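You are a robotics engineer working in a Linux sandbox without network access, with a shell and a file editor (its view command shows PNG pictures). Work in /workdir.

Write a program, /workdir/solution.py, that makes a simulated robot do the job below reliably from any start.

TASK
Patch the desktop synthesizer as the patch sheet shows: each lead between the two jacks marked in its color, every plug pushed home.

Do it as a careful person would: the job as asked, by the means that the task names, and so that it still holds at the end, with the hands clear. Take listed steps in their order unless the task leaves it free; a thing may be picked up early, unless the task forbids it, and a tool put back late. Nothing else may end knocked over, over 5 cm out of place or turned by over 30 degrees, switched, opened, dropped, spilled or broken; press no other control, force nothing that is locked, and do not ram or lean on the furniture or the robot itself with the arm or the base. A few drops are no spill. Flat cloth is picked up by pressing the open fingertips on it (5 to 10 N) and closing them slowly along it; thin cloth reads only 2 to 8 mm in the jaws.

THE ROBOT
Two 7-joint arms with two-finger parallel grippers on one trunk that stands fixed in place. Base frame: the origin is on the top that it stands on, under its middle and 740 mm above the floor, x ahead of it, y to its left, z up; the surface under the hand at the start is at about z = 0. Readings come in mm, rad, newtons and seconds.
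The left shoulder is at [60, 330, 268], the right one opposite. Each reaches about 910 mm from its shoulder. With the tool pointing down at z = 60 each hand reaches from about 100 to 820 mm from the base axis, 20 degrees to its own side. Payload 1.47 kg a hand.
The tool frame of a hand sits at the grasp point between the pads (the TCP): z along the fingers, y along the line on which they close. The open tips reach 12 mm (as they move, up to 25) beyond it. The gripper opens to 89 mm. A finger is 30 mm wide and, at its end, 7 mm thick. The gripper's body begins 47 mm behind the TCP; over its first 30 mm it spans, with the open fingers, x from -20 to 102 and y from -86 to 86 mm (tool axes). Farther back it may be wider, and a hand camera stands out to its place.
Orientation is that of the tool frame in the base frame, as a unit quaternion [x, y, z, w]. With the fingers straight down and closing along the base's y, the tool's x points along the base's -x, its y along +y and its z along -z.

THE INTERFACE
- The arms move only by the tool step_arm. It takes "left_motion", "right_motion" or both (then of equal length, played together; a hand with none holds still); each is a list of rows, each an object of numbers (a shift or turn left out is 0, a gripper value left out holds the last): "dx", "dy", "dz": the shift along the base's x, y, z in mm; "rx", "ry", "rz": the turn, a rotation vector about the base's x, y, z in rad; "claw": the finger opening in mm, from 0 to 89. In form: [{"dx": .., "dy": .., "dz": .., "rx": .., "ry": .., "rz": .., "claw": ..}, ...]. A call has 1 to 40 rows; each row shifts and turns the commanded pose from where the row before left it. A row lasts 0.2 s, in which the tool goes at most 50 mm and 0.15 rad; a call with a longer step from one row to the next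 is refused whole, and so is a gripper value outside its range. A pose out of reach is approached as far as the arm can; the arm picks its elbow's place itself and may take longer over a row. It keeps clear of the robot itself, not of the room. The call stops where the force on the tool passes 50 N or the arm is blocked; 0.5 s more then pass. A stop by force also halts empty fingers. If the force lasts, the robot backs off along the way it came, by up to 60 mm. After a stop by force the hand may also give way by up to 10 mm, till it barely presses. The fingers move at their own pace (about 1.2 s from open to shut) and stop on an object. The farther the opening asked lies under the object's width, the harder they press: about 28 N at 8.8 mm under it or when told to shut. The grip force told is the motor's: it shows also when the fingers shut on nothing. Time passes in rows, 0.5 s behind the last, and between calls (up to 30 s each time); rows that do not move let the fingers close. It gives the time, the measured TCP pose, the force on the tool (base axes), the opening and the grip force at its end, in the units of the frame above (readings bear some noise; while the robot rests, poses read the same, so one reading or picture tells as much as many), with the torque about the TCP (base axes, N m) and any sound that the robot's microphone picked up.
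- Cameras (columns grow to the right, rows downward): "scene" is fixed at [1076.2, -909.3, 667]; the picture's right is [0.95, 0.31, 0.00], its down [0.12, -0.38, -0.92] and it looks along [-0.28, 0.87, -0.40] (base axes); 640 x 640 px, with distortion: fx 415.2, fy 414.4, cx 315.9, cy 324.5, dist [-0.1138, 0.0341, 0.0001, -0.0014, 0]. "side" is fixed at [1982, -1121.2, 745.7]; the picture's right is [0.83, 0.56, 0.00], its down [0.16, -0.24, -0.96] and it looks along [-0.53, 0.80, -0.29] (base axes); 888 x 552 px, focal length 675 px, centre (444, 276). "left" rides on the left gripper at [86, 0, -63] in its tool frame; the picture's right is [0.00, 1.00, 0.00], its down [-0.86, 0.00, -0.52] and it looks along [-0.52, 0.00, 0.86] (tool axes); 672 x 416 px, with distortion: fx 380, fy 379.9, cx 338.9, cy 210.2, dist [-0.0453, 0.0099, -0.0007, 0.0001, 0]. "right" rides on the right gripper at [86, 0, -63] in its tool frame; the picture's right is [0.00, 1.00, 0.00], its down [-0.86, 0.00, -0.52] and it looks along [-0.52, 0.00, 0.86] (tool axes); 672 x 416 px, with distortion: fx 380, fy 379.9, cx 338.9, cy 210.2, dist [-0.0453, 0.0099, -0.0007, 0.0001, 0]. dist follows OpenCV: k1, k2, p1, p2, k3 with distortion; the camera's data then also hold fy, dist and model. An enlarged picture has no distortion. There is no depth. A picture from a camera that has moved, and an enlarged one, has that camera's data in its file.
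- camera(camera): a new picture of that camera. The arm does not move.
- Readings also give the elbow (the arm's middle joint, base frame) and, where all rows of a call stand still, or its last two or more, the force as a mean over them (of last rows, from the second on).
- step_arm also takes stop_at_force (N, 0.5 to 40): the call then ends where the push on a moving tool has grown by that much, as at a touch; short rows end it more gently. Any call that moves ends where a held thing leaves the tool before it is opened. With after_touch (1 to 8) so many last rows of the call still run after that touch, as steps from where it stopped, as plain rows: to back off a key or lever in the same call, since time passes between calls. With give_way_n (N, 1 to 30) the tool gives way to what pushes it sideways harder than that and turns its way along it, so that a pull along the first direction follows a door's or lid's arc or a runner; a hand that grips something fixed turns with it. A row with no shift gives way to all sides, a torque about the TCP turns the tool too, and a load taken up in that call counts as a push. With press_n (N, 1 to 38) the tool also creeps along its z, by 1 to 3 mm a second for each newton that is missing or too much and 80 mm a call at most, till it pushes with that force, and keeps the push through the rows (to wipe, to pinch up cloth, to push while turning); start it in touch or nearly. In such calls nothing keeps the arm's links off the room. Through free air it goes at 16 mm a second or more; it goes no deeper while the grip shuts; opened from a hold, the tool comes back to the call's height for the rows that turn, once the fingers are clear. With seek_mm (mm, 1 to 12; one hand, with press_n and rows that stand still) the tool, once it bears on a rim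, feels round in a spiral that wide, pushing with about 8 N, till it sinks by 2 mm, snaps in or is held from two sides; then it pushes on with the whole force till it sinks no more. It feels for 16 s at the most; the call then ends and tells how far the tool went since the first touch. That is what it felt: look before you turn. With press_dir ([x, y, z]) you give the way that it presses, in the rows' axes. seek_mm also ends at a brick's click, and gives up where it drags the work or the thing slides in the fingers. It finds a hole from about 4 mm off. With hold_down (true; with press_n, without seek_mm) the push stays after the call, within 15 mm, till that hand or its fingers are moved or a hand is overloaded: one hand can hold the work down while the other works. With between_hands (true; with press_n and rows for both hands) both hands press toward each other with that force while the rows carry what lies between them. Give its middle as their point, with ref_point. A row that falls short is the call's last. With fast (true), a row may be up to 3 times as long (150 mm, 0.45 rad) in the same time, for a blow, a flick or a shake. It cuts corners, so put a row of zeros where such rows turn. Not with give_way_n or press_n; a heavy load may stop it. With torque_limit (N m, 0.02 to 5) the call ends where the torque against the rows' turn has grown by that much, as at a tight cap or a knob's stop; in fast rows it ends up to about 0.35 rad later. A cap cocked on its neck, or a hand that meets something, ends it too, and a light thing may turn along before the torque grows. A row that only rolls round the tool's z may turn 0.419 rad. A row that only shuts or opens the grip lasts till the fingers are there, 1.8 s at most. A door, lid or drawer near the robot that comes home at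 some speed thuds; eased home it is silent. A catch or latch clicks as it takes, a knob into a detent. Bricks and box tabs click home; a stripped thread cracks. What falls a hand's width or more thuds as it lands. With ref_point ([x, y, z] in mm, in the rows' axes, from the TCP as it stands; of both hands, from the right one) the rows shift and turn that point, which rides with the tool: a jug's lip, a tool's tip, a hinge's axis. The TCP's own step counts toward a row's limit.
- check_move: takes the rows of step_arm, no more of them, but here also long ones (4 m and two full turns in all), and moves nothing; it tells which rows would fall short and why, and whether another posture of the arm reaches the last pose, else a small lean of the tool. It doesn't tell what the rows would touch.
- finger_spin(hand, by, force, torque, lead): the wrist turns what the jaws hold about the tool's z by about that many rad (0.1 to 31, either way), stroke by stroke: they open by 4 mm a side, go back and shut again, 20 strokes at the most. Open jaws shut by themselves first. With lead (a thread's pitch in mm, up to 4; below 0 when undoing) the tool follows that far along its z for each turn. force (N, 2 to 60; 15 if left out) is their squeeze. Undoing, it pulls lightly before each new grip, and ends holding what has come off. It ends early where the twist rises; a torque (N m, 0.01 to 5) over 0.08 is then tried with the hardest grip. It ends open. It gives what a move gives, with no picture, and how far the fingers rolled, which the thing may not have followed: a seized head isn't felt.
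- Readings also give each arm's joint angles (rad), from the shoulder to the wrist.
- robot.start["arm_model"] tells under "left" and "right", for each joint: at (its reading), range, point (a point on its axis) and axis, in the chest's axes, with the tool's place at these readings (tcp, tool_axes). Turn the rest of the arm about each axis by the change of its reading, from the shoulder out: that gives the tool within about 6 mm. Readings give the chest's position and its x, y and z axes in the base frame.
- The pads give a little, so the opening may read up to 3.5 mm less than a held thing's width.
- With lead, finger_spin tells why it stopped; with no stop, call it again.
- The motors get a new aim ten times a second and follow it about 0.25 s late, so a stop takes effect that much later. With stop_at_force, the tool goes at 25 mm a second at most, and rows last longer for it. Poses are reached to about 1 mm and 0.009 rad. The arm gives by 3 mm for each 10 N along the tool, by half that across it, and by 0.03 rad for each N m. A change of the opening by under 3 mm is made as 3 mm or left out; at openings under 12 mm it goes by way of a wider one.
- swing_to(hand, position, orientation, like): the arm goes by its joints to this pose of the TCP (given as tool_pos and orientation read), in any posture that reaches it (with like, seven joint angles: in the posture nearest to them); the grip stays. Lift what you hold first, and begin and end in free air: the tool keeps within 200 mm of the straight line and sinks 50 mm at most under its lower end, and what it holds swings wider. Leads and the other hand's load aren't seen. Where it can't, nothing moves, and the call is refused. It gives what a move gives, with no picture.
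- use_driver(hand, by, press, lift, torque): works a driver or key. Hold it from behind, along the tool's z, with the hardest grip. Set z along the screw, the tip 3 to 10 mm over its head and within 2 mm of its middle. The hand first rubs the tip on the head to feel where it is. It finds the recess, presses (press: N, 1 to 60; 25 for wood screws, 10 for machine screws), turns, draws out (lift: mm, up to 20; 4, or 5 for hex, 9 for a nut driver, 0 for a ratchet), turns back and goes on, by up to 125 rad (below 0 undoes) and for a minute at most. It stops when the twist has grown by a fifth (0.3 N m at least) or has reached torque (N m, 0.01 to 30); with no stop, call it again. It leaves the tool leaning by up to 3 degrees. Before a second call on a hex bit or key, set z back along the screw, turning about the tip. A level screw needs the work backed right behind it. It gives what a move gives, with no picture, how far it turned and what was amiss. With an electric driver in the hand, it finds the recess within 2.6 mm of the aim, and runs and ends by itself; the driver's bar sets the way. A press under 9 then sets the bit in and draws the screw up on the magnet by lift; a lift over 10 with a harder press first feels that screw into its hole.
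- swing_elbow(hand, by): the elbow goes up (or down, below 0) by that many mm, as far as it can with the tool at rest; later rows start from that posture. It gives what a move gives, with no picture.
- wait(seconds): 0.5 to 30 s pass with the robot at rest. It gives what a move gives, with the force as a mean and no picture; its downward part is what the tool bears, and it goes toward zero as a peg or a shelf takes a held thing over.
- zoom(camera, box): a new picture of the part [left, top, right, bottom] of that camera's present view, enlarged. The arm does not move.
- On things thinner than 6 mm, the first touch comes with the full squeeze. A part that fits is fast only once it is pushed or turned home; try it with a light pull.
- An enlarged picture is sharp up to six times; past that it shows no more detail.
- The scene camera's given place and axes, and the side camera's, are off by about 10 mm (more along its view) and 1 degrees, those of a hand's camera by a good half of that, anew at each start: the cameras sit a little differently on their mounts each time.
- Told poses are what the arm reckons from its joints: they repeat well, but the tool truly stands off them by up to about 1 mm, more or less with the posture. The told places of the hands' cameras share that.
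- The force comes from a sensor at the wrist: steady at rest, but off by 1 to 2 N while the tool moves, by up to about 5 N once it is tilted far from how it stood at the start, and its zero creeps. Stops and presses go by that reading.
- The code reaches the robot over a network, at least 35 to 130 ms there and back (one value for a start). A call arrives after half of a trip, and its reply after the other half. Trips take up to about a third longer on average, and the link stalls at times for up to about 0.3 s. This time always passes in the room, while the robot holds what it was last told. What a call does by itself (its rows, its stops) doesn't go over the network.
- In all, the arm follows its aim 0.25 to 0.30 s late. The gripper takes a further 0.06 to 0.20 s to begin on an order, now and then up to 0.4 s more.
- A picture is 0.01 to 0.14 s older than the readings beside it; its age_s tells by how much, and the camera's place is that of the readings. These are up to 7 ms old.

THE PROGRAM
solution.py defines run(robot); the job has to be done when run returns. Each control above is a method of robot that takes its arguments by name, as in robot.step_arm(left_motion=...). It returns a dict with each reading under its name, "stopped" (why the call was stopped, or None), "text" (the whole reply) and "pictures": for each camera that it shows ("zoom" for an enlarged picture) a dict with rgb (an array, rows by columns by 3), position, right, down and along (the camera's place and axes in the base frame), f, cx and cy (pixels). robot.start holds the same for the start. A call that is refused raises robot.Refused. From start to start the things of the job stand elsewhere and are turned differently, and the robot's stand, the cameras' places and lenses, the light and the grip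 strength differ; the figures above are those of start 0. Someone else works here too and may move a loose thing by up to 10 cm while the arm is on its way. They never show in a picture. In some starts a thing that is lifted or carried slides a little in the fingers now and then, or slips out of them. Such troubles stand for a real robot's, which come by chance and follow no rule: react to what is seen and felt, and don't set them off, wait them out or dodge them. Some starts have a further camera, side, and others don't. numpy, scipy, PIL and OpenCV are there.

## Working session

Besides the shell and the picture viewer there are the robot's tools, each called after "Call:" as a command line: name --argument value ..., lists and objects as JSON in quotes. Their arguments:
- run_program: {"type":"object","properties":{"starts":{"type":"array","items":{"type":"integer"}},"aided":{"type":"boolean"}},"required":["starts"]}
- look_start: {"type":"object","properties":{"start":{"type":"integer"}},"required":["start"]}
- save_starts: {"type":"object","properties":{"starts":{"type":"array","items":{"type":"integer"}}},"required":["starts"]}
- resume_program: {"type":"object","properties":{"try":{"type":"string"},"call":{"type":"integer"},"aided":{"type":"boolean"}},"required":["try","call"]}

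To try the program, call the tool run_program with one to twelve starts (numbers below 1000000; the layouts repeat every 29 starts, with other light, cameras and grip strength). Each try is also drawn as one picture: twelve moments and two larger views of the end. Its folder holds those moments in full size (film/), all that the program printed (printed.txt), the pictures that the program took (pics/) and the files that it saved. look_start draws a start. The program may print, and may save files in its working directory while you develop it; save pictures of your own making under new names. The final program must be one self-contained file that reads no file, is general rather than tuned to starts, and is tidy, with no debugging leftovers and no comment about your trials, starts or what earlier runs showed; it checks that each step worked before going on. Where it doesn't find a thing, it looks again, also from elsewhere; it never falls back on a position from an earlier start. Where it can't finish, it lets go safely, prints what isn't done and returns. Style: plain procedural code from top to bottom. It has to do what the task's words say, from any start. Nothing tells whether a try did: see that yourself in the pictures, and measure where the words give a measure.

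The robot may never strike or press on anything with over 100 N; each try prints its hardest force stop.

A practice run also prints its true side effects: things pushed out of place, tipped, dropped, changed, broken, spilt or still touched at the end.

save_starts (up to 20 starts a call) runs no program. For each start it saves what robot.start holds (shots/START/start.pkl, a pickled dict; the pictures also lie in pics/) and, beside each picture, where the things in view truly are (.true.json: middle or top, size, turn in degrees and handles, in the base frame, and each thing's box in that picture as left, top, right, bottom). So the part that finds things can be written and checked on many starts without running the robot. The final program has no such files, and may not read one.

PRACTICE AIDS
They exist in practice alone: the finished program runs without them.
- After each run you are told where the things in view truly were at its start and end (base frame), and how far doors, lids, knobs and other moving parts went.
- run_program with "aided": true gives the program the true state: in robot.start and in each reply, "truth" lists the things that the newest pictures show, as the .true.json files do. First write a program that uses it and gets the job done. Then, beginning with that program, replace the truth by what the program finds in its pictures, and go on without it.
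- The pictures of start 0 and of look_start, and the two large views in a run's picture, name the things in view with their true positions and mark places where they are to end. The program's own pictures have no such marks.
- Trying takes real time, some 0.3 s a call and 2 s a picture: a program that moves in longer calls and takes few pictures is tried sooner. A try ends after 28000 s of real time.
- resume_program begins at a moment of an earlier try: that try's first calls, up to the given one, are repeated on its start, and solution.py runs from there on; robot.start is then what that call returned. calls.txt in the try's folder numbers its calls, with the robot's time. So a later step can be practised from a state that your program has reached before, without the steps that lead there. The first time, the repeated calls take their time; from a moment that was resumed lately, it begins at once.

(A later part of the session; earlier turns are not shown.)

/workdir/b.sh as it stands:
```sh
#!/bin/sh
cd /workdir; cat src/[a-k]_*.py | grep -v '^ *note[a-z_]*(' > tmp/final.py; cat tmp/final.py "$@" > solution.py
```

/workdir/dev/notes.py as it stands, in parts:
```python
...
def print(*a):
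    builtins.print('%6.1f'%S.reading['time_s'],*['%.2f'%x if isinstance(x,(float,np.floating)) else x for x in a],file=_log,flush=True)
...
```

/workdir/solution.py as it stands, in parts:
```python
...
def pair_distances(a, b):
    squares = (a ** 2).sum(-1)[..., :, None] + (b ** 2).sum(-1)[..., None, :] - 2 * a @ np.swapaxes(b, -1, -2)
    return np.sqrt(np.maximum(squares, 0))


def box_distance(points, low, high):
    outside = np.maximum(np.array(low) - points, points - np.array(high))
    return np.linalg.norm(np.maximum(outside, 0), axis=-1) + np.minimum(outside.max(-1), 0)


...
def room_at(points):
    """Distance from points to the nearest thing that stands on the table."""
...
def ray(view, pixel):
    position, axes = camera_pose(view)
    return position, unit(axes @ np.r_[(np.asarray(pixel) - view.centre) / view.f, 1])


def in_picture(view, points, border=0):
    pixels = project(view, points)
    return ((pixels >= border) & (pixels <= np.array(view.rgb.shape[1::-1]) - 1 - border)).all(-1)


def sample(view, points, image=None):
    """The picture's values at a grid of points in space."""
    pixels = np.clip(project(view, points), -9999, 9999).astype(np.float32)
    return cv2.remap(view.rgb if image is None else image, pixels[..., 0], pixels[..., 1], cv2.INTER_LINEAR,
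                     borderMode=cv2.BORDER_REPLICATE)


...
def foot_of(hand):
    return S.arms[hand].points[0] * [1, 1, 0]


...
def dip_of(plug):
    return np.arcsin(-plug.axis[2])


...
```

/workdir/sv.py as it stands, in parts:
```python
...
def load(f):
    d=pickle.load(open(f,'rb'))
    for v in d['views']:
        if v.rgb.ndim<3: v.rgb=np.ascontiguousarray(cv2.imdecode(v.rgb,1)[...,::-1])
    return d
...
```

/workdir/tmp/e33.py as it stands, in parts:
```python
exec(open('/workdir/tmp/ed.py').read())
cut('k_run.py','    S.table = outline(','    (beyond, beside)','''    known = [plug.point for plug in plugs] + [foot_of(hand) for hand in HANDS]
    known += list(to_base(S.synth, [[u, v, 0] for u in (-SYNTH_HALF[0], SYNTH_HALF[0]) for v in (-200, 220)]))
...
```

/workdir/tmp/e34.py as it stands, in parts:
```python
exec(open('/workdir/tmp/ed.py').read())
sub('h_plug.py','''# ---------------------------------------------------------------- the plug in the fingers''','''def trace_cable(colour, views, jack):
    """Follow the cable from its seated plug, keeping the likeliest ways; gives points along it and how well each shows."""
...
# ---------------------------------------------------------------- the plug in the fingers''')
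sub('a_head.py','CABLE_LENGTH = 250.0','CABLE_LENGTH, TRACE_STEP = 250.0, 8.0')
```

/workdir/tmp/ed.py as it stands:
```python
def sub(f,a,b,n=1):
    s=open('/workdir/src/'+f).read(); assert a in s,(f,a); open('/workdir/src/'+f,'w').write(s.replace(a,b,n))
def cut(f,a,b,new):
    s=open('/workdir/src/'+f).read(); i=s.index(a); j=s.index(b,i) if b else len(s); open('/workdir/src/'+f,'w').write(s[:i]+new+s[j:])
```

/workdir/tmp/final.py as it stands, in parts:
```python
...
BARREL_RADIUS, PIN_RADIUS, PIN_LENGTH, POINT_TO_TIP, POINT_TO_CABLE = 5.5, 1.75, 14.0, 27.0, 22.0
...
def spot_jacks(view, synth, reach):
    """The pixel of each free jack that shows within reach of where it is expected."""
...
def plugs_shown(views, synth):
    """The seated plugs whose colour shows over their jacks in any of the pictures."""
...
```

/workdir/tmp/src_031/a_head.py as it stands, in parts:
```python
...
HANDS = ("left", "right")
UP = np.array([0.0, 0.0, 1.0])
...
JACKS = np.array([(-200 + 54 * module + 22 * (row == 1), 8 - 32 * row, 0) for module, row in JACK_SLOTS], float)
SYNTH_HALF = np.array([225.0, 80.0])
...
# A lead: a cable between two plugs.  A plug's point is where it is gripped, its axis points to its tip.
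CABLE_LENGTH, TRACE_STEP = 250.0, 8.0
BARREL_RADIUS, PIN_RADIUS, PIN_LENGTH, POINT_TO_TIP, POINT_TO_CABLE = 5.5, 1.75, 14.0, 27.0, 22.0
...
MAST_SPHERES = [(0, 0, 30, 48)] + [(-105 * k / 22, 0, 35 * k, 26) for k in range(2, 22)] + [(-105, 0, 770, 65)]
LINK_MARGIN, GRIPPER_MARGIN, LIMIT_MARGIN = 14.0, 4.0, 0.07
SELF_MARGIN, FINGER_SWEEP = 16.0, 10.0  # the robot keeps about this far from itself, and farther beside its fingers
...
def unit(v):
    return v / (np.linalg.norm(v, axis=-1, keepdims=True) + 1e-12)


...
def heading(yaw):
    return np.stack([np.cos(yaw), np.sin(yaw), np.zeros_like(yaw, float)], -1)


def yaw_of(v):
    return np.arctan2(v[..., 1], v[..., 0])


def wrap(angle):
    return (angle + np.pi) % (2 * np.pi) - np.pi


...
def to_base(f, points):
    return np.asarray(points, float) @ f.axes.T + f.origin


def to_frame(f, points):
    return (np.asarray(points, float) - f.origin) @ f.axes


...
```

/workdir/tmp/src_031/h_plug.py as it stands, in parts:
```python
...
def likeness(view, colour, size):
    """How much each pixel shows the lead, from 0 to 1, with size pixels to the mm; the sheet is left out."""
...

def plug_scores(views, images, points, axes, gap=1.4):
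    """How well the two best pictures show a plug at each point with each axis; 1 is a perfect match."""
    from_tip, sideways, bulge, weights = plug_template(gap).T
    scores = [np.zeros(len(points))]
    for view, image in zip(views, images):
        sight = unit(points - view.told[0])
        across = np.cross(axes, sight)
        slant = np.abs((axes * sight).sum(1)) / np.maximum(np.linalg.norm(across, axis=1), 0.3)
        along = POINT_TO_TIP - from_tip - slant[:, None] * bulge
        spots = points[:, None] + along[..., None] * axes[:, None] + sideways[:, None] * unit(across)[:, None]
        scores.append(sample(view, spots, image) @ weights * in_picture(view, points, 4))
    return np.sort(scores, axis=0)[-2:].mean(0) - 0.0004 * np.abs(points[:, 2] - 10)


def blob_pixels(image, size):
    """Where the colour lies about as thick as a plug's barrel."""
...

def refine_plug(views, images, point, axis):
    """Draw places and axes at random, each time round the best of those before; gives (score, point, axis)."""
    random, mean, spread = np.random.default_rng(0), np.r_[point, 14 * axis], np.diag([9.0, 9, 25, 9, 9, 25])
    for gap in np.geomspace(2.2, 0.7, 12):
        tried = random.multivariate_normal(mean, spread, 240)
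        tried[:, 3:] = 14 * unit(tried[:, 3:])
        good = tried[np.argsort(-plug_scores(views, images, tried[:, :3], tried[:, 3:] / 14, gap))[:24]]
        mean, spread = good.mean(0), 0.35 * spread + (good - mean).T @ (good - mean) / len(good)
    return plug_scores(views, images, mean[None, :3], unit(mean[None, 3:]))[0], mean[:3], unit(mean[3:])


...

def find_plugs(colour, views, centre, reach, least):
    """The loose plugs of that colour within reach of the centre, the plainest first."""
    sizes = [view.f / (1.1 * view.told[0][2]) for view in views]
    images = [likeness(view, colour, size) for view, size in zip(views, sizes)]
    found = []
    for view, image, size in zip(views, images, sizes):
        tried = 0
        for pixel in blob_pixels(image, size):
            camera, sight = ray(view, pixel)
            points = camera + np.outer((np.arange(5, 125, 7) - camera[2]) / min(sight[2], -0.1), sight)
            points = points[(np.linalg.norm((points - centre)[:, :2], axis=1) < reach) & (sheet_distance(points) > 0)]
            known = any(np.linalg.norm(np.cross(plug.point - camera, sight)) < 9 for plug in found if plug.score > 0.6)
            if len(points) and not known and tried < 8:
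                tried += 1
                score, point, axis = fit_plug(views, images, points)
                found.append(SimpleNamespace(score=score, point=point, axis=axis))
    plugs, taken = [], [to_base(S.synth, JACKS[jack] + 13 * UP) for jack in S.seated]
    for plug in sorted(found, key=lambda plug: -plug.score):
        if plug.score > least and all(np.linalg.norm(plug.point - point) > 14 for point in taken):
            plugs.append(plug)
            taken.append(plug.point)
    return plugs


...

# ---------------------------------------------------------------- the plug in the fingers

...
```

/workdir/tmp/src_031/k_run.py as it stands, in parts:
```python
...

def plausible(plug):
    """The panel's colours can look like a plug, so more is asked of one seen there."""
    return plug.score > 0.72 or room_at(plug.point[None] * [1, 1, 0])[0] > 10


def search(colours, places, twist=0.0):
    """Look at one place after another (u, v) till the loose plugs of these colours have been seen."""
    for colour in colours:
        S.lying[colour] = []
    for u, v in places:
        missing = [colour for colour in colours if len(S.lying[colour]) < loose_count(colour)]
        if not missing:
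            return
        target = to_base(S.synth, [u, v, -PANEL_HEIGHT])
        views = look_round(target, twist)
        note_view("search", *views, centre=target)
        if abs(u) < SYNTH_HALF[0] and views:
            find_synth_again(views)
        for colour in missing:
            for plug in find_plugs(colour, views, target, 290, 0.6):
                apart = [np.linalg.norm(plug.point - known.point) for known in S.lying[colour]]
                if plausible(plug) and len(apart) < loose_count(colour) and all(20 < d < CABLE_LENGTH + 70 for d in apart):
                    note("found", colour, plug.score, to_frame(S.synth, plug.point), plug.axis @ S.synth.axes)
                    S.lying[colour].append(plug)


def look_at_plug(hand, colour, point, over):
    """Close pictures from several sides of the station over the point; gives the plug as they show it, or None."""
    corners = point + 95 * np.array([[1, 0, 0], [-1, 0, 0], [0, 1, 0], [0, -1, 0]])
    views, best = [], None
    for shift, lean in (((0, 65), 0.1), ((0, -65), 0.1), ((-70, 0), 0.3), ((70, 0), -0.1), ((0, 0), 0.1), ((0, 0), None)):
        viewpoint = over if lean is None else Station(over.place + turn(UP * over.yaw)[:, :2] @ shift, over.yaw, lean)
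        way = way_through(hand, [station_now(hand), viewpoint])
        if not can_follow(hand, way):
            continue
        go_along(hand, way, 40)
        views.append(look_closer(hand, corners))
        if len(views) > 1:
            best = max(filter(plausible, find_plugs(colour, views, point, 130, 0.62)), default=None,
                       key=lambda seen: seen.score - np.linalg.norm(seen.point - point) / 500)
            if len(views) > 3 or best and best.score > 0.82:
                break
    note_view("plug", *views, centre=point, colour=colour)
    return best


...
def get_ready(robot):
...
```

View /workdir/tmp/m.png

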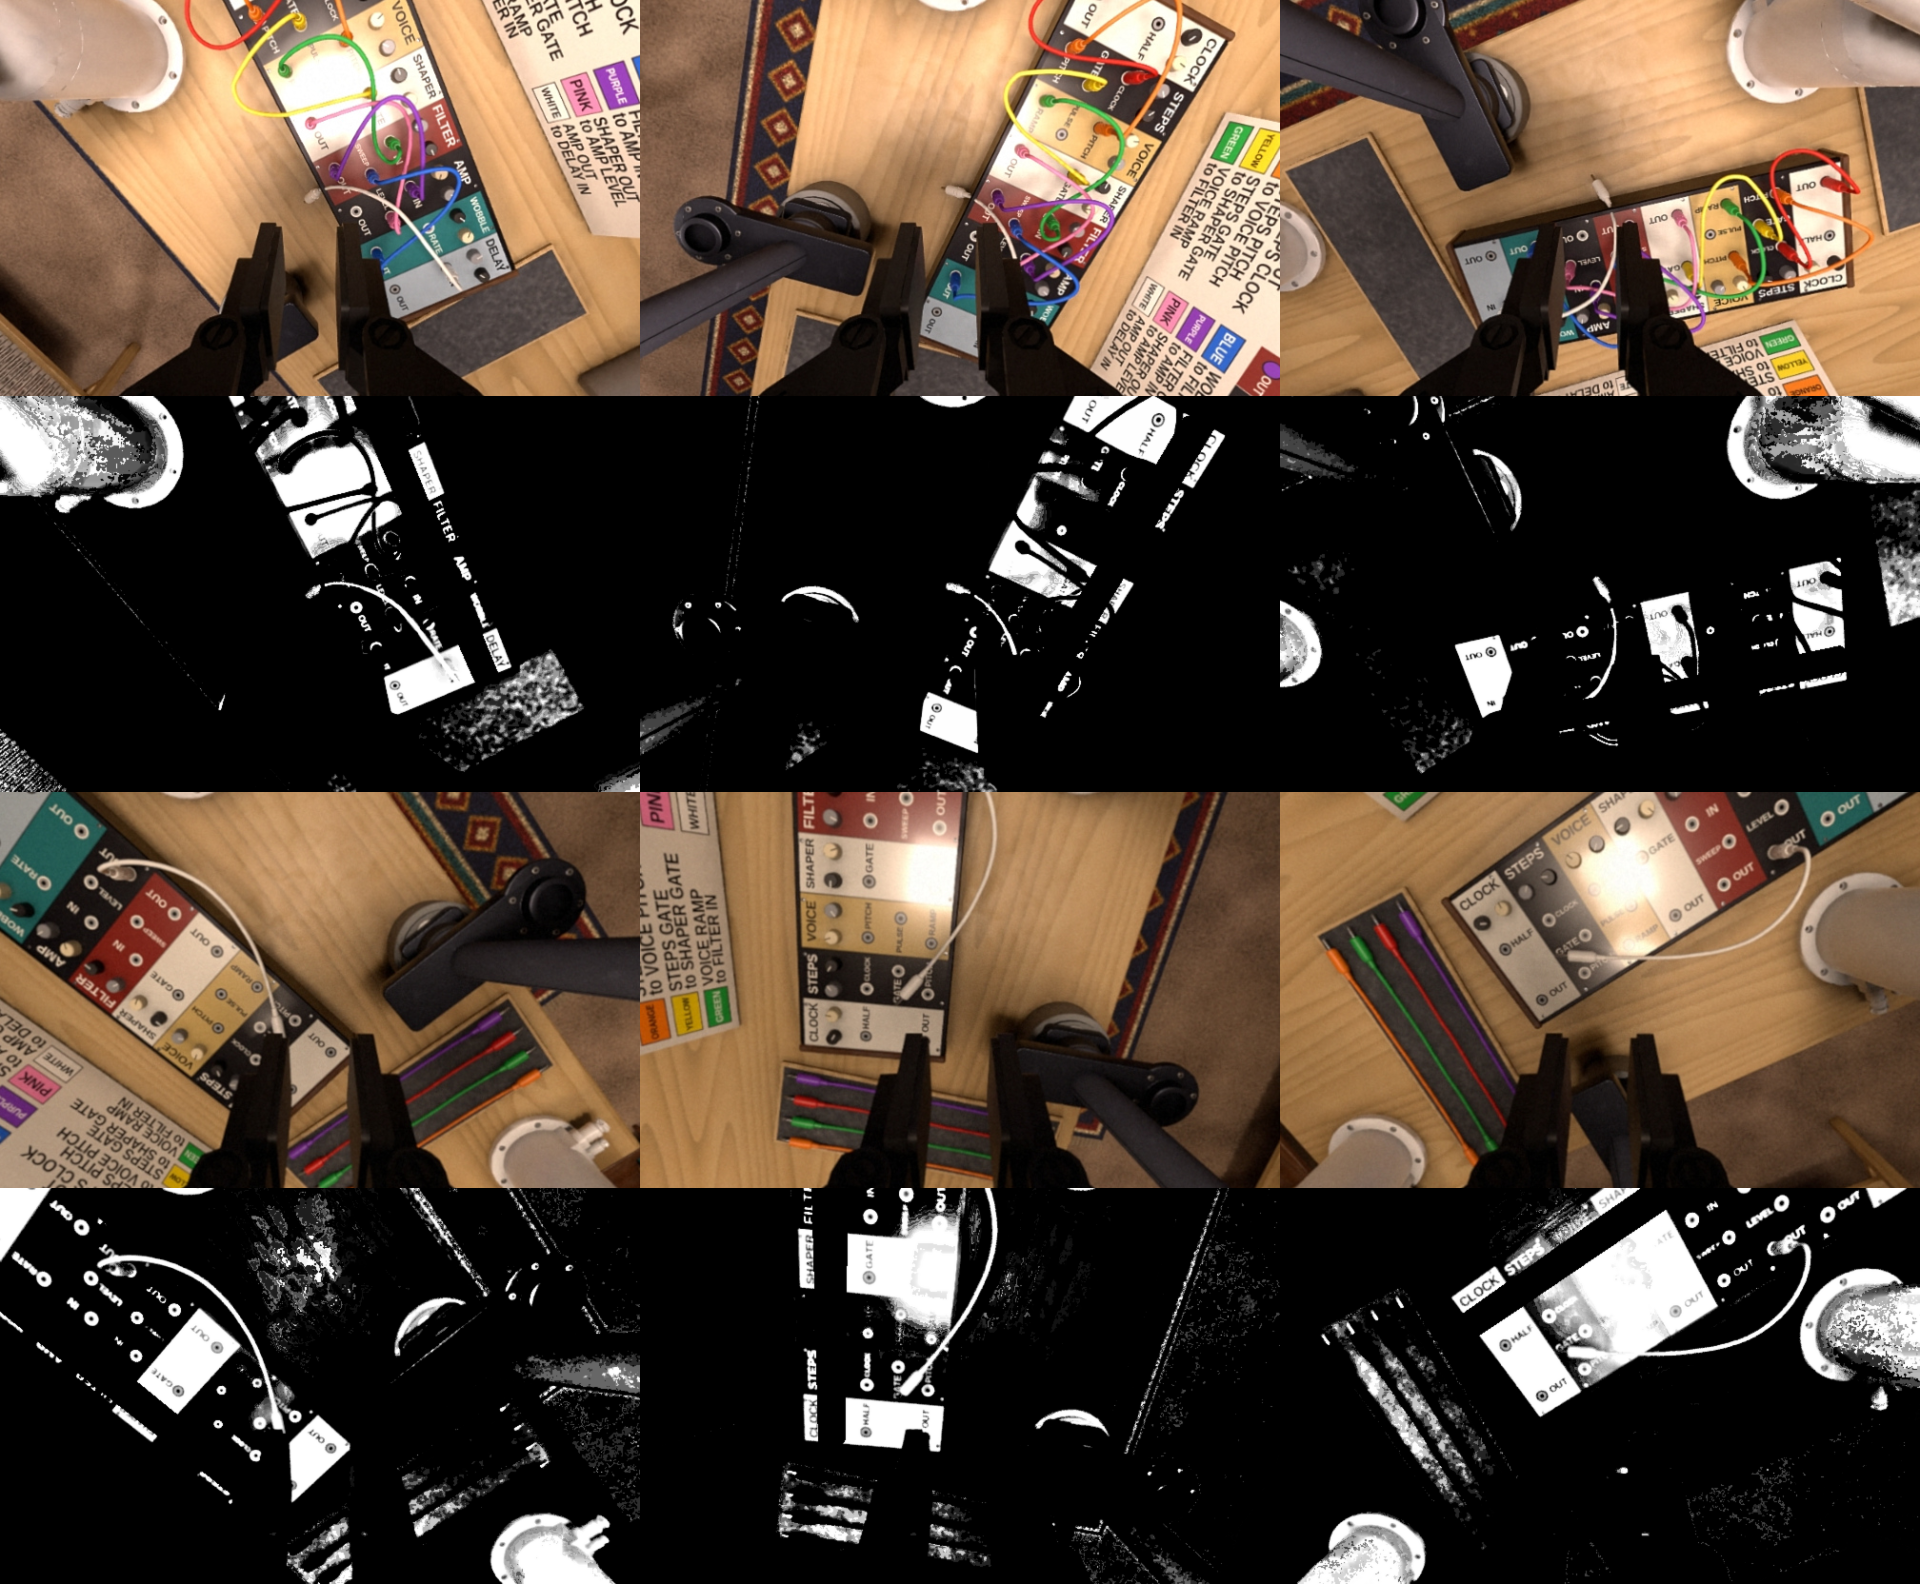

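```bash
cd /workdir && cat tmp/ed.py && cp solution.py tmp/sol_old.py && cat > tmp/e1.py <<'E'
exec(open('/workdir/tmp/ed.py').read())
cut('h_plug.py','def find_plugs(','# ---------------------------------------------------------------- the plug in the fingers','''def free_room(points):
    """Distance from points to the nearest thing that stands on the table, the arms' feet too."""
    feet = np.array([foot_of(hand)[:2] for hand in HANDS])
    return np.minimum(room_at(points), pair_distances(points[:, :2], feet).min(1) - FOOT_RADIUS)


def plausible(plug):
    """Parts of the panel and of the robot can look like a plug, so more is asked of one seen close to them."""
    return free_room(plug.point[None])[0] > 1 and plug.score > (0.6 if free_room(plug.point[None] * [1, 1, 0])[0] > 10 else 0.7)


def find_plugs(colour, views, centre, reach):
    """The loose plugs of that colour within reach of the centre, the plainest first."""
    sizes = [view.f / (1.1 * view.told[0][2]) for view in views]
    images = [likeness(view, colour, size) for view, size in zip(views, sizes)]
    found = []
    for view, image, size in zip(views, images, sizes):
        rows = []
        for pixel in blob_pixels(image, size)[:120]:
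            camera, sight = ray(view, pixel)
            points = camera + np.outer((np.arange(125, 4, -7) - camera[2]) / min(sight[2], -0.1), sight)
            points = points[np.minimum.accumulate(free_room(points) > 2) & (np.linalg.norm((points - centre)[:, :2], axis=1) < reach)]
            if len(points):
                rows.append((sight, *rough_plugs(views, images, points)))
        for sight, score, starts in sorted(rows, key=lambda row: -row[1])[:8]:
            known = [np.linalg.norm(np.cross(plug.point - camera, sight)) for plug in found if plausible(plug)]
            if score > 0.15 and min(known, default=99) > 9:
                found.append(max((refine_plug(views, images, *start) for start in starts), key=lambda plug: plug.score))
    plugs, taken = [], [to_base(S.synth, JACKS[jack] + 13 * UP) for jack in S.seated]
    for plug in sorted(filter(plausible, found), key=lambda plug: -plug.score):
        if all(np.linalg.norm(plug.point - point) > 14 for point in taken):
            plugs.append(plug)
            taken.append(plug.point)
    return plugs


def trace_cable(colour, views, start, way):
    """Follow the cable from one of its ends, keeping the likeliest ways; gives points along it and how well each shows."""
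    images = []
    for view in views:
        size = view.f / view.told[0][2]
        image = likeness(view, colour, size)
        thin = image - cv2.morphologyEx(image, cv2.MORPH_OPEN, np.ones((int(14 * size) | 1,) * 2, np.uint8))
        images.append(np.minimum(cv2.GaussianBlur(thin, (0, 0), 1.2 * size), 0.4) / 0.4)
    random, ways = np.random.default_rng(0), way[None]
    paths, shown, scores = start[None, None], np.zeros((1, 1)), np.zeros(1)
    for _ in range(int(CABLE_LENGTH / TRACE_STEP)):
        old = np.repeat(np.arange(len(ways)), 12000 // len(ways))
        new = unit(ways[old] + random.normal(0, 0.2, (len(old), 3)))
        points = paths[old, -1] + TRACE_STEP * new
        seen = np.mean([sample(view, points[None], image)[0] * in_picture(view, points) for view, image in zip(views, images)], 0)
        fresh = np.linalg.norm(paths[old, :-2] - points[:, None], axis=2).min(1, initial=99) > 10
        over = box_distance(to_frame(S.synth, points), (*-SYNTH_HALF, -99), (*SYNTH_HALF, 3 if colour == "white" else 0))
        total = scores[old] + fresh * seen ** 2 - 1.2 * ((new - ways[old]) ** 2).sum(1) - 9 * (np.minimum(over, points[:, 2]) < 0)
        order = np.argsort(-total)
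        kept = order[np.sort(np.unique(np.round(np.c_[points / 3, 3 * new])[order], axis=0, return_index=True)[1])[:800]]
        paths, shown = np.concatenate([paths[old[kept]], points[kept, None]], 1), np.c_[shown[old[kept]], seen[kept]]
        ways, scores = new[kept], total[kept]
    return paths[0], shown[0]


''')
cut('h_plug.py','def refine_plug(','def free_room(','''def rough_plugs(views, images, points):
    """How well a plug fits somewhere along a row of points, and its best point and axis, facing either way."""
    axes = np.array([np.cos(dip) * heading(yaw) - np.sin(dip) * UP for dip in (0.1, 0.6, 1.1)
                     for yaw in np.radians(np.arange(0, 360, 12))])
    points, axes = np.repeat(points, len(axes), 0), np.tile(axes, (len(points), 1))
    scores = plug_scores(views, images, points, axes, 2.4)
    best = [np.where(way * axes @ axes[scores.argmax()] > 0, scores, -1).argmax() for way in (1, -1)]
    return scores.max(), [(points[k], axes[k]) for k in best]


def refine_plug(views, images, point, axis):
    """The plug that fits best: draw places and axes at random, each time round the best of those before."""
    random, mean, spread = np.random.default_rng(0), np.r_[point, 14 * axis], np.diag([9.0, 9, 25, 9, 9, 25])
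    for gap in np.geomspace(2.2, 0.7, 12):
        tried = random.multivariate_normal(mean, spread, 240)
        tried[:, 3:] = 14 * unit(tried[:, 3:])
        good = tried[np.argsort(-plug_scores(views, images, tried[:, :3], tried[:, 3:] / 14, gap))[:24]]
        mean, spread = good.mean(0), 0.35 * spread + (good - mean).T @ (good - mean) / len(good)
    point, axis = np.r_[mean[:2], max(mean[2], LEAST_HEIGHT)], unit(mean[3:])
    return SimpleNamespace(point=point, axis=axis, beyond=0, score=plug_scores(views, images, mean[None, :3], axis[None])[0])


''')
sub('h_plug.py','''    return np.sort(scores, axis=0)[-2:].mean(0) - 0.0004 * np.abs(points[:, 2] - 10)''','''    return np.sort(scores, axis=0)[-2:].mean(0) - np.interp(points[:, 2], (-20, 4, 10, 130), (0.4, 0.002, 0, 0.05))''')
sub('a_head.py','CABLE_LENGTH, TRACE_STEP = 250.0, 8.0','CABLE_LENGTH, TRACE_STEP, LEAST_HEIGHT = 250.0, 8.0, 6.0')
sub('a_head.py','LINK_MARGIN, GRIPPER_MARGIN,','FOOT_RADIUS = 63.0\nLINK_MARGIN, GRIPPER_MARGIN,')
cut('k_run.py','def plausible(','def search(','')
sub('k_run.py','find_plugs(colour, views, target, 290, 0.6)','find_plugs(colour, views, target, 290)')
sub('k_run.py','if plausible(plug) and len(apart)','if len(apart)')
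sub('k_run.py','max(filter(plausible, find_plugs(colour, views, point, 130, 0.62)), default=None,','max(find_plugs(colour, views, point, 130), default=None,')
E
python3 tmp/e1.py && ./b.sh dev/truth.py && cat > tmp/common.py <<'E'
import sys; sys.path.insert(0,'/workdir')
import pickle,time,glob,os,json,re,numpy as np,cv2
import solution as m
from sv import load,montage
from types import SimpleNamespace as NS
np.set_printoptions(precision=1,suppress=True,linewidth=170)
S=m.S
exec('def describe'+open('/workdir/dev/notes.py').read().split('def note_held')[0].split('def describe')[1],m.__dict__)
def restore(f,m=m):
    d=load(f); S=m.S
    lay=int(re.search(r'start(\d+)',f).group(1))%29
    m.get_ready(NS(start=pickle.load(open(f'/workdir/shots/{lay}/start.pkl','rb'))))
    S.synth,S.sheet,S.mount,S.seated,S.lens,S.lying,S.patch,S.reading=[d[k] for k in('synth','sheet','mount','seated','lens','lying','patch','reading')]
    for P in S.lying.values():
        for p in P: p.beyond=getattr(p,'beyond',0)
    S.table,S.boards,S.free_height=d['table'],d.get('boards'),190
    S.laid_at={c:[] for c in S.patch}
    S.colour_table={h:{c:t.astype(np.float32) for c,t in T.items()} for h,T in pickle.load(open(os.path.dirname(f)+'/tables.pkl','rb')).items()}
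    return d
def show(p): return '%.2f %s y%d d%d'%(p.score,m.to_frame(S.synth,p.point).round().astype(int),np.degrees(m.wrap(m.yaw_of(p.axis)-S.synth.yaw)),np.degrees(m.dip_of(p)))
E
cat > tmp/w2.py <<'E'
from common import *
import sol_old as o
for f in sys.argv[2:]:
    d=restore(f); restore(f,o); c=sys.argv[1]; r=290 if 'search' in f else 130
    t=time.time(); N=m.find_plugs(c,d['views'],d['centre'],r); t1=time.time(); O=[p for p in o.find_plugs(c,d['views'],d['centre'],r,.6) if o.plausible(p)]
    print(f[14:].replace('/views',''),'NEW %.0fs'%(t1-t),[show(p) for p in N],'OLD %.0fs'%(time.time()-t1),[show(p) for p in O])
E
python3 tmp/w2.py white runs/031_start294/views/2{398,414,429,453,511,529,548}_search.pkl runs/031_start303/views/0{468_plug,496_search,512_search}.pkl runs/031_start{295,307,312,291,303}/views/01*_search.pkl | sed -E "s/ +/ /g; s/'//g"
```

```text
def sub(f,a,b,n=1):
    s=open('/workdir/src/'+f).read(); assert a in s,(f,a); open('/workdir/src/'+f,'w').write(s.replace(a,b,n))
def cut(f,a,b,new):
    s=open('/workdir/src/'+f).read(); i=s.index(a); j=s.index(b,i) if b else len(s); open('/workdir/src/'+f,'w').write(s[:i]+new+s[j:])
294/2398_search.pkl NEW 5s [] OLD 3s []
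294/2414_search.pkl NEW 3s [] OLD 1s []
294/2429_search.pkl NEW 5s [] OLD 2s [0.64 [-146 -244 -50] y-94 d65]
294/2453_search.pkl NEW 5s [] OLD 2s [0.61 [-239 -175 -37] y40 d-40]
294/2511_search.pkl NEW 4s [] OLD 2s []
294/2529_search.pkl NEW 5s [] OLD 2s []
294/2548_search.pkl NEW 5s [] OLD 2s []
303/0468_plug.pkl NEW 5s [0.77 [-138 -40 7] y148 d-14] OLD 4s [0.77 [-138 -40 7] y148 d-14, 0.73 [-129 -41 -5] y84 d67]
303/0496_search.pkl NEW 6s [] OLD 2s [0.75 [ 39 -23 -5] y26 d70, 0.74 [17 9 -4] y42 d68]
303/0512_search.pkl NEW 5s [0.77 [-139 -38 6] y143 d4] OLD 2s [0.75 [ 39 -24 -4] y10 d69]
295/0129_search.pkl NEW 4s [] OLD 2s []
295/0159_search.pkl NEW 3s [0.93 [ 288 -206 -36] y-87 d0, 0.73 [274 87 -36] y91 d2, 0.71 [ 40 -25 2] y155 d55] OLD 2s [0.93 [ 288 -206 -36] y-87 d0, 0.73 [274 87 -36] y91 d2]
295/0182_search.pkl NEW 4s [0.85 [ 287 -206 -34] y-86 d0] OLD 2s [0.85 [ 287 -206 -34] y-86 d0, 0.78 [ 93 -23 -1] y58 d51, 0.77 [125 -55 -2] y-132 d-51, 0.76 [70 8 0] y66 d49, 0.76 [ 71 -55 -2] y59 d54]
307/0143_search.pkl NEW 6s [] OLD 2s [0.65 [-167 93 -42] y27 d37]
307/0171_search.pkl NEW 3s [0.94 [ 294 -171 -36] y-82 d-1] OLD 2s [0.94 [ 294 -171 -36] y-82 d-1, 0.73 [ 38 -23 -1] y158 d55]
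307/0199_search.pkl NEW 6s [] OLD 2s [0.86 [ 294 -171 -34] y-85 d-4, 0.75 [-124 -23 0] y128 d51, 0.73 [125 9 0] y64 d57, 0.73 [ 39 -22 -3] y88 d60]
312/0129_search.pkl NEW 4s [] OLD 2s [0.72 [-92 9 -1] y45 d58]
312/0157_search.pkl NEW 3s [0.90 [ 301 -183 -37] y-85 d0, 0.80 [279 110 -37] y94 d0] OLD 2s [0.89 [ 301 -183 -37] y-85 d-1, 0.80 [279 110 -37] y94 d-1]
312/0180_search.pkl NEW 4s [] OLD 2s [0.82 [ 299 -184 -33] y-84 d1, 0.75 [ 92 -25 0] y58 d52, 0.74 [70 7 1] y65 d51]
291/0134_search.pkl NEW 3s [] OLD 2s []
291/0161_search.pkl NEW 4s [0.88 [277 64 -35] y84 d-1, 0.72 [ 71 -56 2] y-175 d50] OLD 2s [0.88 [277 63 -35] y84 d0, 0.72 [ 71 -56 2] y-176 d50]
291/0189_search.pkl NEW 4s [0.71 [ 64 -62 12] y39 d56, 0.61 [ 111 -270 -19] y-39 d63] OLD 2s [0.61 [ 110 -270 -19] y-39 d63]
303/0143_search.pkl NEW 3s [] OLD 2s []
303/0172_search.pkl NEW 3s [0.87 [275 50 -37] y84 d-3, 0.62 [ 247 -241 -34] y75 d-21] OLD 2s [0.87 [275 50 -37] y84 d-2, 0.62 [ 247 -241 -33] y75 d-21]
```

```bash
cd /workdir && cat > tmp/e2.py <<'E'
exec(open('/workdir/tmp/ed.py').read())
sub('h_plug.py','''    return np.sort(scores, axis=0)[-2:].mean(0) - np.interp(points[:, 2], (-20, 4, 10, 130), (0.4, 0.002, 0, 0.05))''',
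'''    sunk = np.max([radius - height_of(points + along * axes) for along, radius in ((POINT_TO_TIP, 1), (0, 5), (-POINT_TO_CABLE, 2))], 0)
    return np.sort(scores, axis=0)[-2:].mean(0) - 0.0004 * np.abs(points[:, 2] - 10) - 0.025 * np.maximum(sunk - 3, 0)''')
sub('h_plug.py','def plug_scores(','''def height_of(points):
    """Distance from points to the table or the synthesizer's case; below 0 inside them."""
    return np.minimum(points[..., 2], box_distance(to_frame(S.synth, points), (*-SYNTH_HALF, -99), (*SYNTH_HALF, 0)))


def plug_scores(''')
sub('h_plug.py','''        over = box_distance(to_frame(S.synth, points), (*-SYNTH_HALF, -99), (*SYNTH_HALF, 3 if colour == "white" else 0))
''','')
sub('h_plug.py','9 * (np.minimum(over, points[:, 2]) < 0)','9 * (height_of(points) < 0)')
sub('h_plug.py','[:120]:','[:60]:')
sub('h_plug.py','key=lambda row: -row[1])[:8]','key=lambda row: -row[1])[:12]')
E
python3 tmp/e2.py && ./b.sh dev/truth.py && python3 tmp/w2.py white runs/031_start294/views/2{398,414,429,453,511,529,548}_search.pkl runs/031_start303/views/0{468_plug,496_search,512_search}.pkl runs/031_start{295,307,312,291,303}/views/01*_search.pkl | sed -E "s/ +/ /g; s/'//g; s/OLD.*//"
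```

```text
294/2398_search.pkl NEW 5s [] 
294/2414_search.pkl NEW 3s [] 
294/2429_search.pkl NEW 5s [] 
294/2453_search.pkl NEW 6s [] 
294/2511_search.pkl NEW 6s [] 
294/2529_search.pkl NEW 6s [] 
294/2548_search.pkl NEW 5s [] 
303/0468_plug.pkl NEW 7s [0.77 [-138 -40 7] y148 d-14] 
303/0496_search.pkl NEW 6s [] 
303/0512_search.pkl NEW 5s [0.77 [-139 -38 6] y143 d3] 
295/0129_search.pkl NEW 5s [0.70 [-203 67 3] y161 d30] 
295/0159_search.pkl NEW 5s [0.93 [ 288 -206 -36] y-87 d0, 0.73 [274 87 -36] y91 d2] 
295/0182_search.pkl NEW 5s [0.85 [ 287 -206 -34] y-85 d1] 
307/0143_search.pkl NEW 6s [] 
307/0171_search.pkl NEW 5s [0.94 [ 294 -171 -36] y-82 d-1] 
307/0199_search.pkl NEW 5s [0.86 [ 294 -171 -35] y-85 d-3] 
312/0129_search.pkl NEW 6s [] 
312/0157_search.pkl NEW 5s [0.90 [ 301 -183 -37] y-85 d0, 0.80 [280 110 -37] y94 d0] 
312/0180_search.pkl NEW 5s [0.82 [ 300 -184 -33] y-84 d1] 
291/0134_search.pkl NEW 4s [] 
291/0161_search.pkl NEW 5s [0.88 [277 64 -35] y84 d-1] 
291/0189_search.pkl NEW 4s [0.67 [-151 -216 45] y-145 d75, 0.60 [ 111 -271 -19] y-40 d63] 
303/0143_search.pkl NEW 4s [] 
303/0172_search.pkl NEW 4s [0.87 [275 50 -37] y84 d-2, 0.82 [ 247 -242 -35] y-99 d10] 
```

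```bash
cd /workdir && cat > tmp/w3.py <<'E'
from common import *
import collections
for f in sorted(glob.glob('runs/031_start*/views/*_check.pkl')):
    d=restore(f); seated=dict(S.seated); S.seated={}
    C=collections.Counter(j for v in d['views'] for j in m.spot_jacks(v,S.synth,3)); S.seated=seated
    sh=m.plugs_shown(d['views'],S.synth)
    print(f[14:].replace('/views/',' ')[:8],len(d['views']),'falsely empty',{int(j):n for j,n in C.items() if j in seated},'free',[C[j] for j in range(20) if j not in seated],'unshown',set(seated)-sh)
E
python3 tmp/w3.py | sed 's/falsely empty {}//; s/unshown set()//; s/, /,/g'
```

```text
290 1855 4 falsely empty {7: 4,8: 2,15: 2,5: 2,9: 2,14: 1,1: 2,3: 1,4: 1} free [2,2,3,3] 
291 2492 4 falsely empty {1: 3,5: 2,7: 2,9: 2,14: 4,4: 1,8: 2,18: 2,15: 1} free [4,4,2,2] unshown {15}
291 2519 4 falsely empty {1: 2,7: 2,9: 3,4: 1,8: 2,3: 1,5: 1,14: 1,18: 1} free [3,2,2,2] unshown {15}
291 2544 4 falsely empty {3: 1,5: 3,7: 4,9: 3,1: 2,8: 3,14: 2,18: 1,15: 1} free [3,2,3,1] unshown {4,15}
291 2569 4 falsely empty {1: 3,4: 1,7: 3,9: 2,3: 1,5: 2,8: 3,14: 1,15: 1,18: 1} free [2,3,3,2] 
292 1908 4 falsely empty {7: 3,8: 2,9: 2,14: 1,1: 2,3: 2,4: 1,5: 2,15: 1} free [1,2,4,3] 
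293 2826 4 falsely empty {1: 2,2: 1,4: 1,14: 2,5: 2} free [2,4,0,2,0,3,4,3,2] unshown {15}
293 2853 4 falsely empty {1: 2,5: 4,14: 2,18: 1,15: 1} free [4,4,1,1,1,4,2,2,2] 
294 2486 4 falsely empty {1: 4,4: 1,5: 4,8: 2,9: 3,3: 1,7: 2,18: 1} free [2,2,3,3,3] 
294 2660 4 falsely empty {1: 2,5: 3,7: 3,8: 3,9: 3,15: 1} free [2,2,3,2] unshown {4}
294 2687 4 falsely empty {1: 4,4: 2,5: 4,9: 3,3: 1,7: 2,8: 1} free [2,2,3,3] 
295 2096 4 falsely empty {18: 2,5: 1,7: 3,9: 3,14: 1,15: 2,1: 2,3: 1,8: 1,4: 1} free [2,2,4,4] unshown {13}
295 2123 4 falsely empty {1: 2,5: 3,7: 3,9: 3,14: 1,15: 2,18: 2,3: 1,2: 1,8: 1,4: 1} free [2,3,0,2] unshown {4}
298 2524 4 falsely empty {1: 3,3: 1,5: 3,8: 3,9: 3,14: 2,15: 3,7: 1,18: 1} free [4,1,2,1] unshown {15}
298 2550 4 falsely empty {1: 3,4: 2,5: 3,7: 3,9: 3,3: 1,8: 2,14: 1} free [2,3,2,1] unshown {15}
298 2576 4 falsely empty {5: 3,7: 4,8: 3,9: 3,15: 2,1: 2,14: 1,18: 2} free [3,2,3,0] unshown {15}
298 2603 4 falsely empty {1: 3,4: 2,5: 2,7: 3,8: 3,9: 3,14: 1,15: 1,18: 1} free [3,2,3,1] 
300 1516 4 falsely empty {7: 3,8: 3,9: 4,1: 3,14: 1} free [2,4,3,4,2,4,1,2,1,2] unshown {4}
300 1543 4 falsely empty {7: 4,9: 4,14: 2,5: 2,8: 2,1: 2,4: 2,3: 1} free [2,2,4,3,4,4,3,4,4,4] 
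300 2173 4 falsely empty {7: 4,9: 4,5: 3,8: 2,14: 1,15: 1,18: 2,1: 2,4: 2,3: 1} free [1,3,4,3,4,4] unshown {10}
300 2202 4 falsely empty {7: 3,8: 3,9: 4,15: 2,1: 3,3: 1} free [2,4,4,2,1,1] unshown {17,4}
300 2296 4 falsely empty {7: 4,8: 3,9: 4,15: 2,5: 2,14: 1,1: 2,4: 2,3: 1,18: 1} free [1,3,3,3,4,3] unshown {10,15}
300 2324 4 falsely empty {7: 3,8: 3,9: 4,15: 2,1: 3,3: 1} free [2,4,4,2,1,1] unshown {17,4}
300 2416 4 falsely empty {7: 4,9: 4,15: 2,5: 3,8: 2,14: 1,1: 2,4: 2,3: 1,18: 1} free [2,3,3,3,4,3] unshown {10}
300 2443 4 falsely empty {7: 3,8: 3,9: 4,1: 3,15: 1,3: 1} free [2,4,4,2,1,2] unshown {17}
302 2239 4 falsely empty {4: 1,5: 1,7: 3,8: 3,9: 4,1: 2,15: 1,3: 1} free [1,3,3,3] unshown {4}
302 2267 4 falsely empty {1: 4,5: 2,7: 3,8: 2,9: 2} free [2,3,3,3] unshown {4}
302 2292 4 falsely empty {1: 2,5: 3,7: 3,8: 1,9: 3,15: 1,4: 1,14: 1} free [2,2,3,4] unshown {4}
302 2320 4 falsely empty {7: 3,8: 3,3: 1,5: 2,18: 1,1: 1,9: 1,15: 1} free [3,2,3,2] unshown {4}
302 2955 4 falsely empty {5: 1,7: 3,8: 3,9: 4,1: 2,3: 2,15: 1} free [0,1,3,3,3] 
303 2478 4 falsely empty {1: 3,7: 4,9: 3,15: 2,5: 3,14: 1,8: 1} free [4,3,2,2,3] unshown {11,3,15}
303 2506 4 falsely empty {1: 1,3: 1,4: 2,5: 3,7: 2,8: 4,9: 3,14: 1} free [3,3,2,2,2] unshown {15}
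303 2532 4 falsely empty {3: 1,5: 3,7: 3,9: 2,15: 2,1: 2,14: 3,8: 2} free [3,3,3,3,2] unshown {15}
303 2560 4 falsely empty {1: 2,4: 1,5: 3,7: 3,8: 3,9: 3,14: 1} free [2,2,3,2,2] unshown {15}
303 2933 4 falsely empty {1: 3,7: 3,9: 3,15: 2,3: 1,5: 3,14: 1,8: 1} free [4,2,2,2,3] unshown {11,5,15}
303 2960 4 falsely empty {1: 1,3: 1,4: 2,7: 2,8: 4,9: 3,5: 1,14: 1} free [3,2,2,2,2] unshown {3,15}
303 2988 4 falsely empty {3: 2,5: 4,9: 2,15: 2,1: 2,7: 2,14: 2,8: 2} free [3,2,3,3,2] unshown {15}
303 3016 4 falsely empty {1: 2,4: 1,5: 3,7: 3,8: 3,9: 3,14: 1,15: 1} free [2,2,3,2,2] 
307 2319 4 falsely empty {7: 4,9: 4,8: 2,14: 1,15: 1,4: 2,5: 2,1: 1} free [2,2,3,3,4] unshown {5}
307 2345 4 falsely empty {5: 3,7: 3,8: 1,9: 3,14: 1,1: 1,4: 1} free [2,3,3,2,2] unshown {3}
307 2506 4 falsely empty {7: 4,9: 4,8: 2,14: 1,15: 2,1: 2,4: 2,5: 1} free [2,2,4,4] unshown {5}
307 2532 4 falsely empty {5: 3,7: 3,8: 2,9: 3,14: 1,1: 1,4: 1} free [2,3,3,2] unshown {3}
312 1941 4 falsely empty {7: 4,9: 4,14: 2,5: 2,8: 1,15: 1,1: 2,4: 1} free [0,2,3,2] unshown {10,4,15}
312 1965 4 falsely empty {5: 2,7: 3,9: 4,14: 1,15: 2,1: 3,8: 2,3: 1} free [2,4,1,2] 
```

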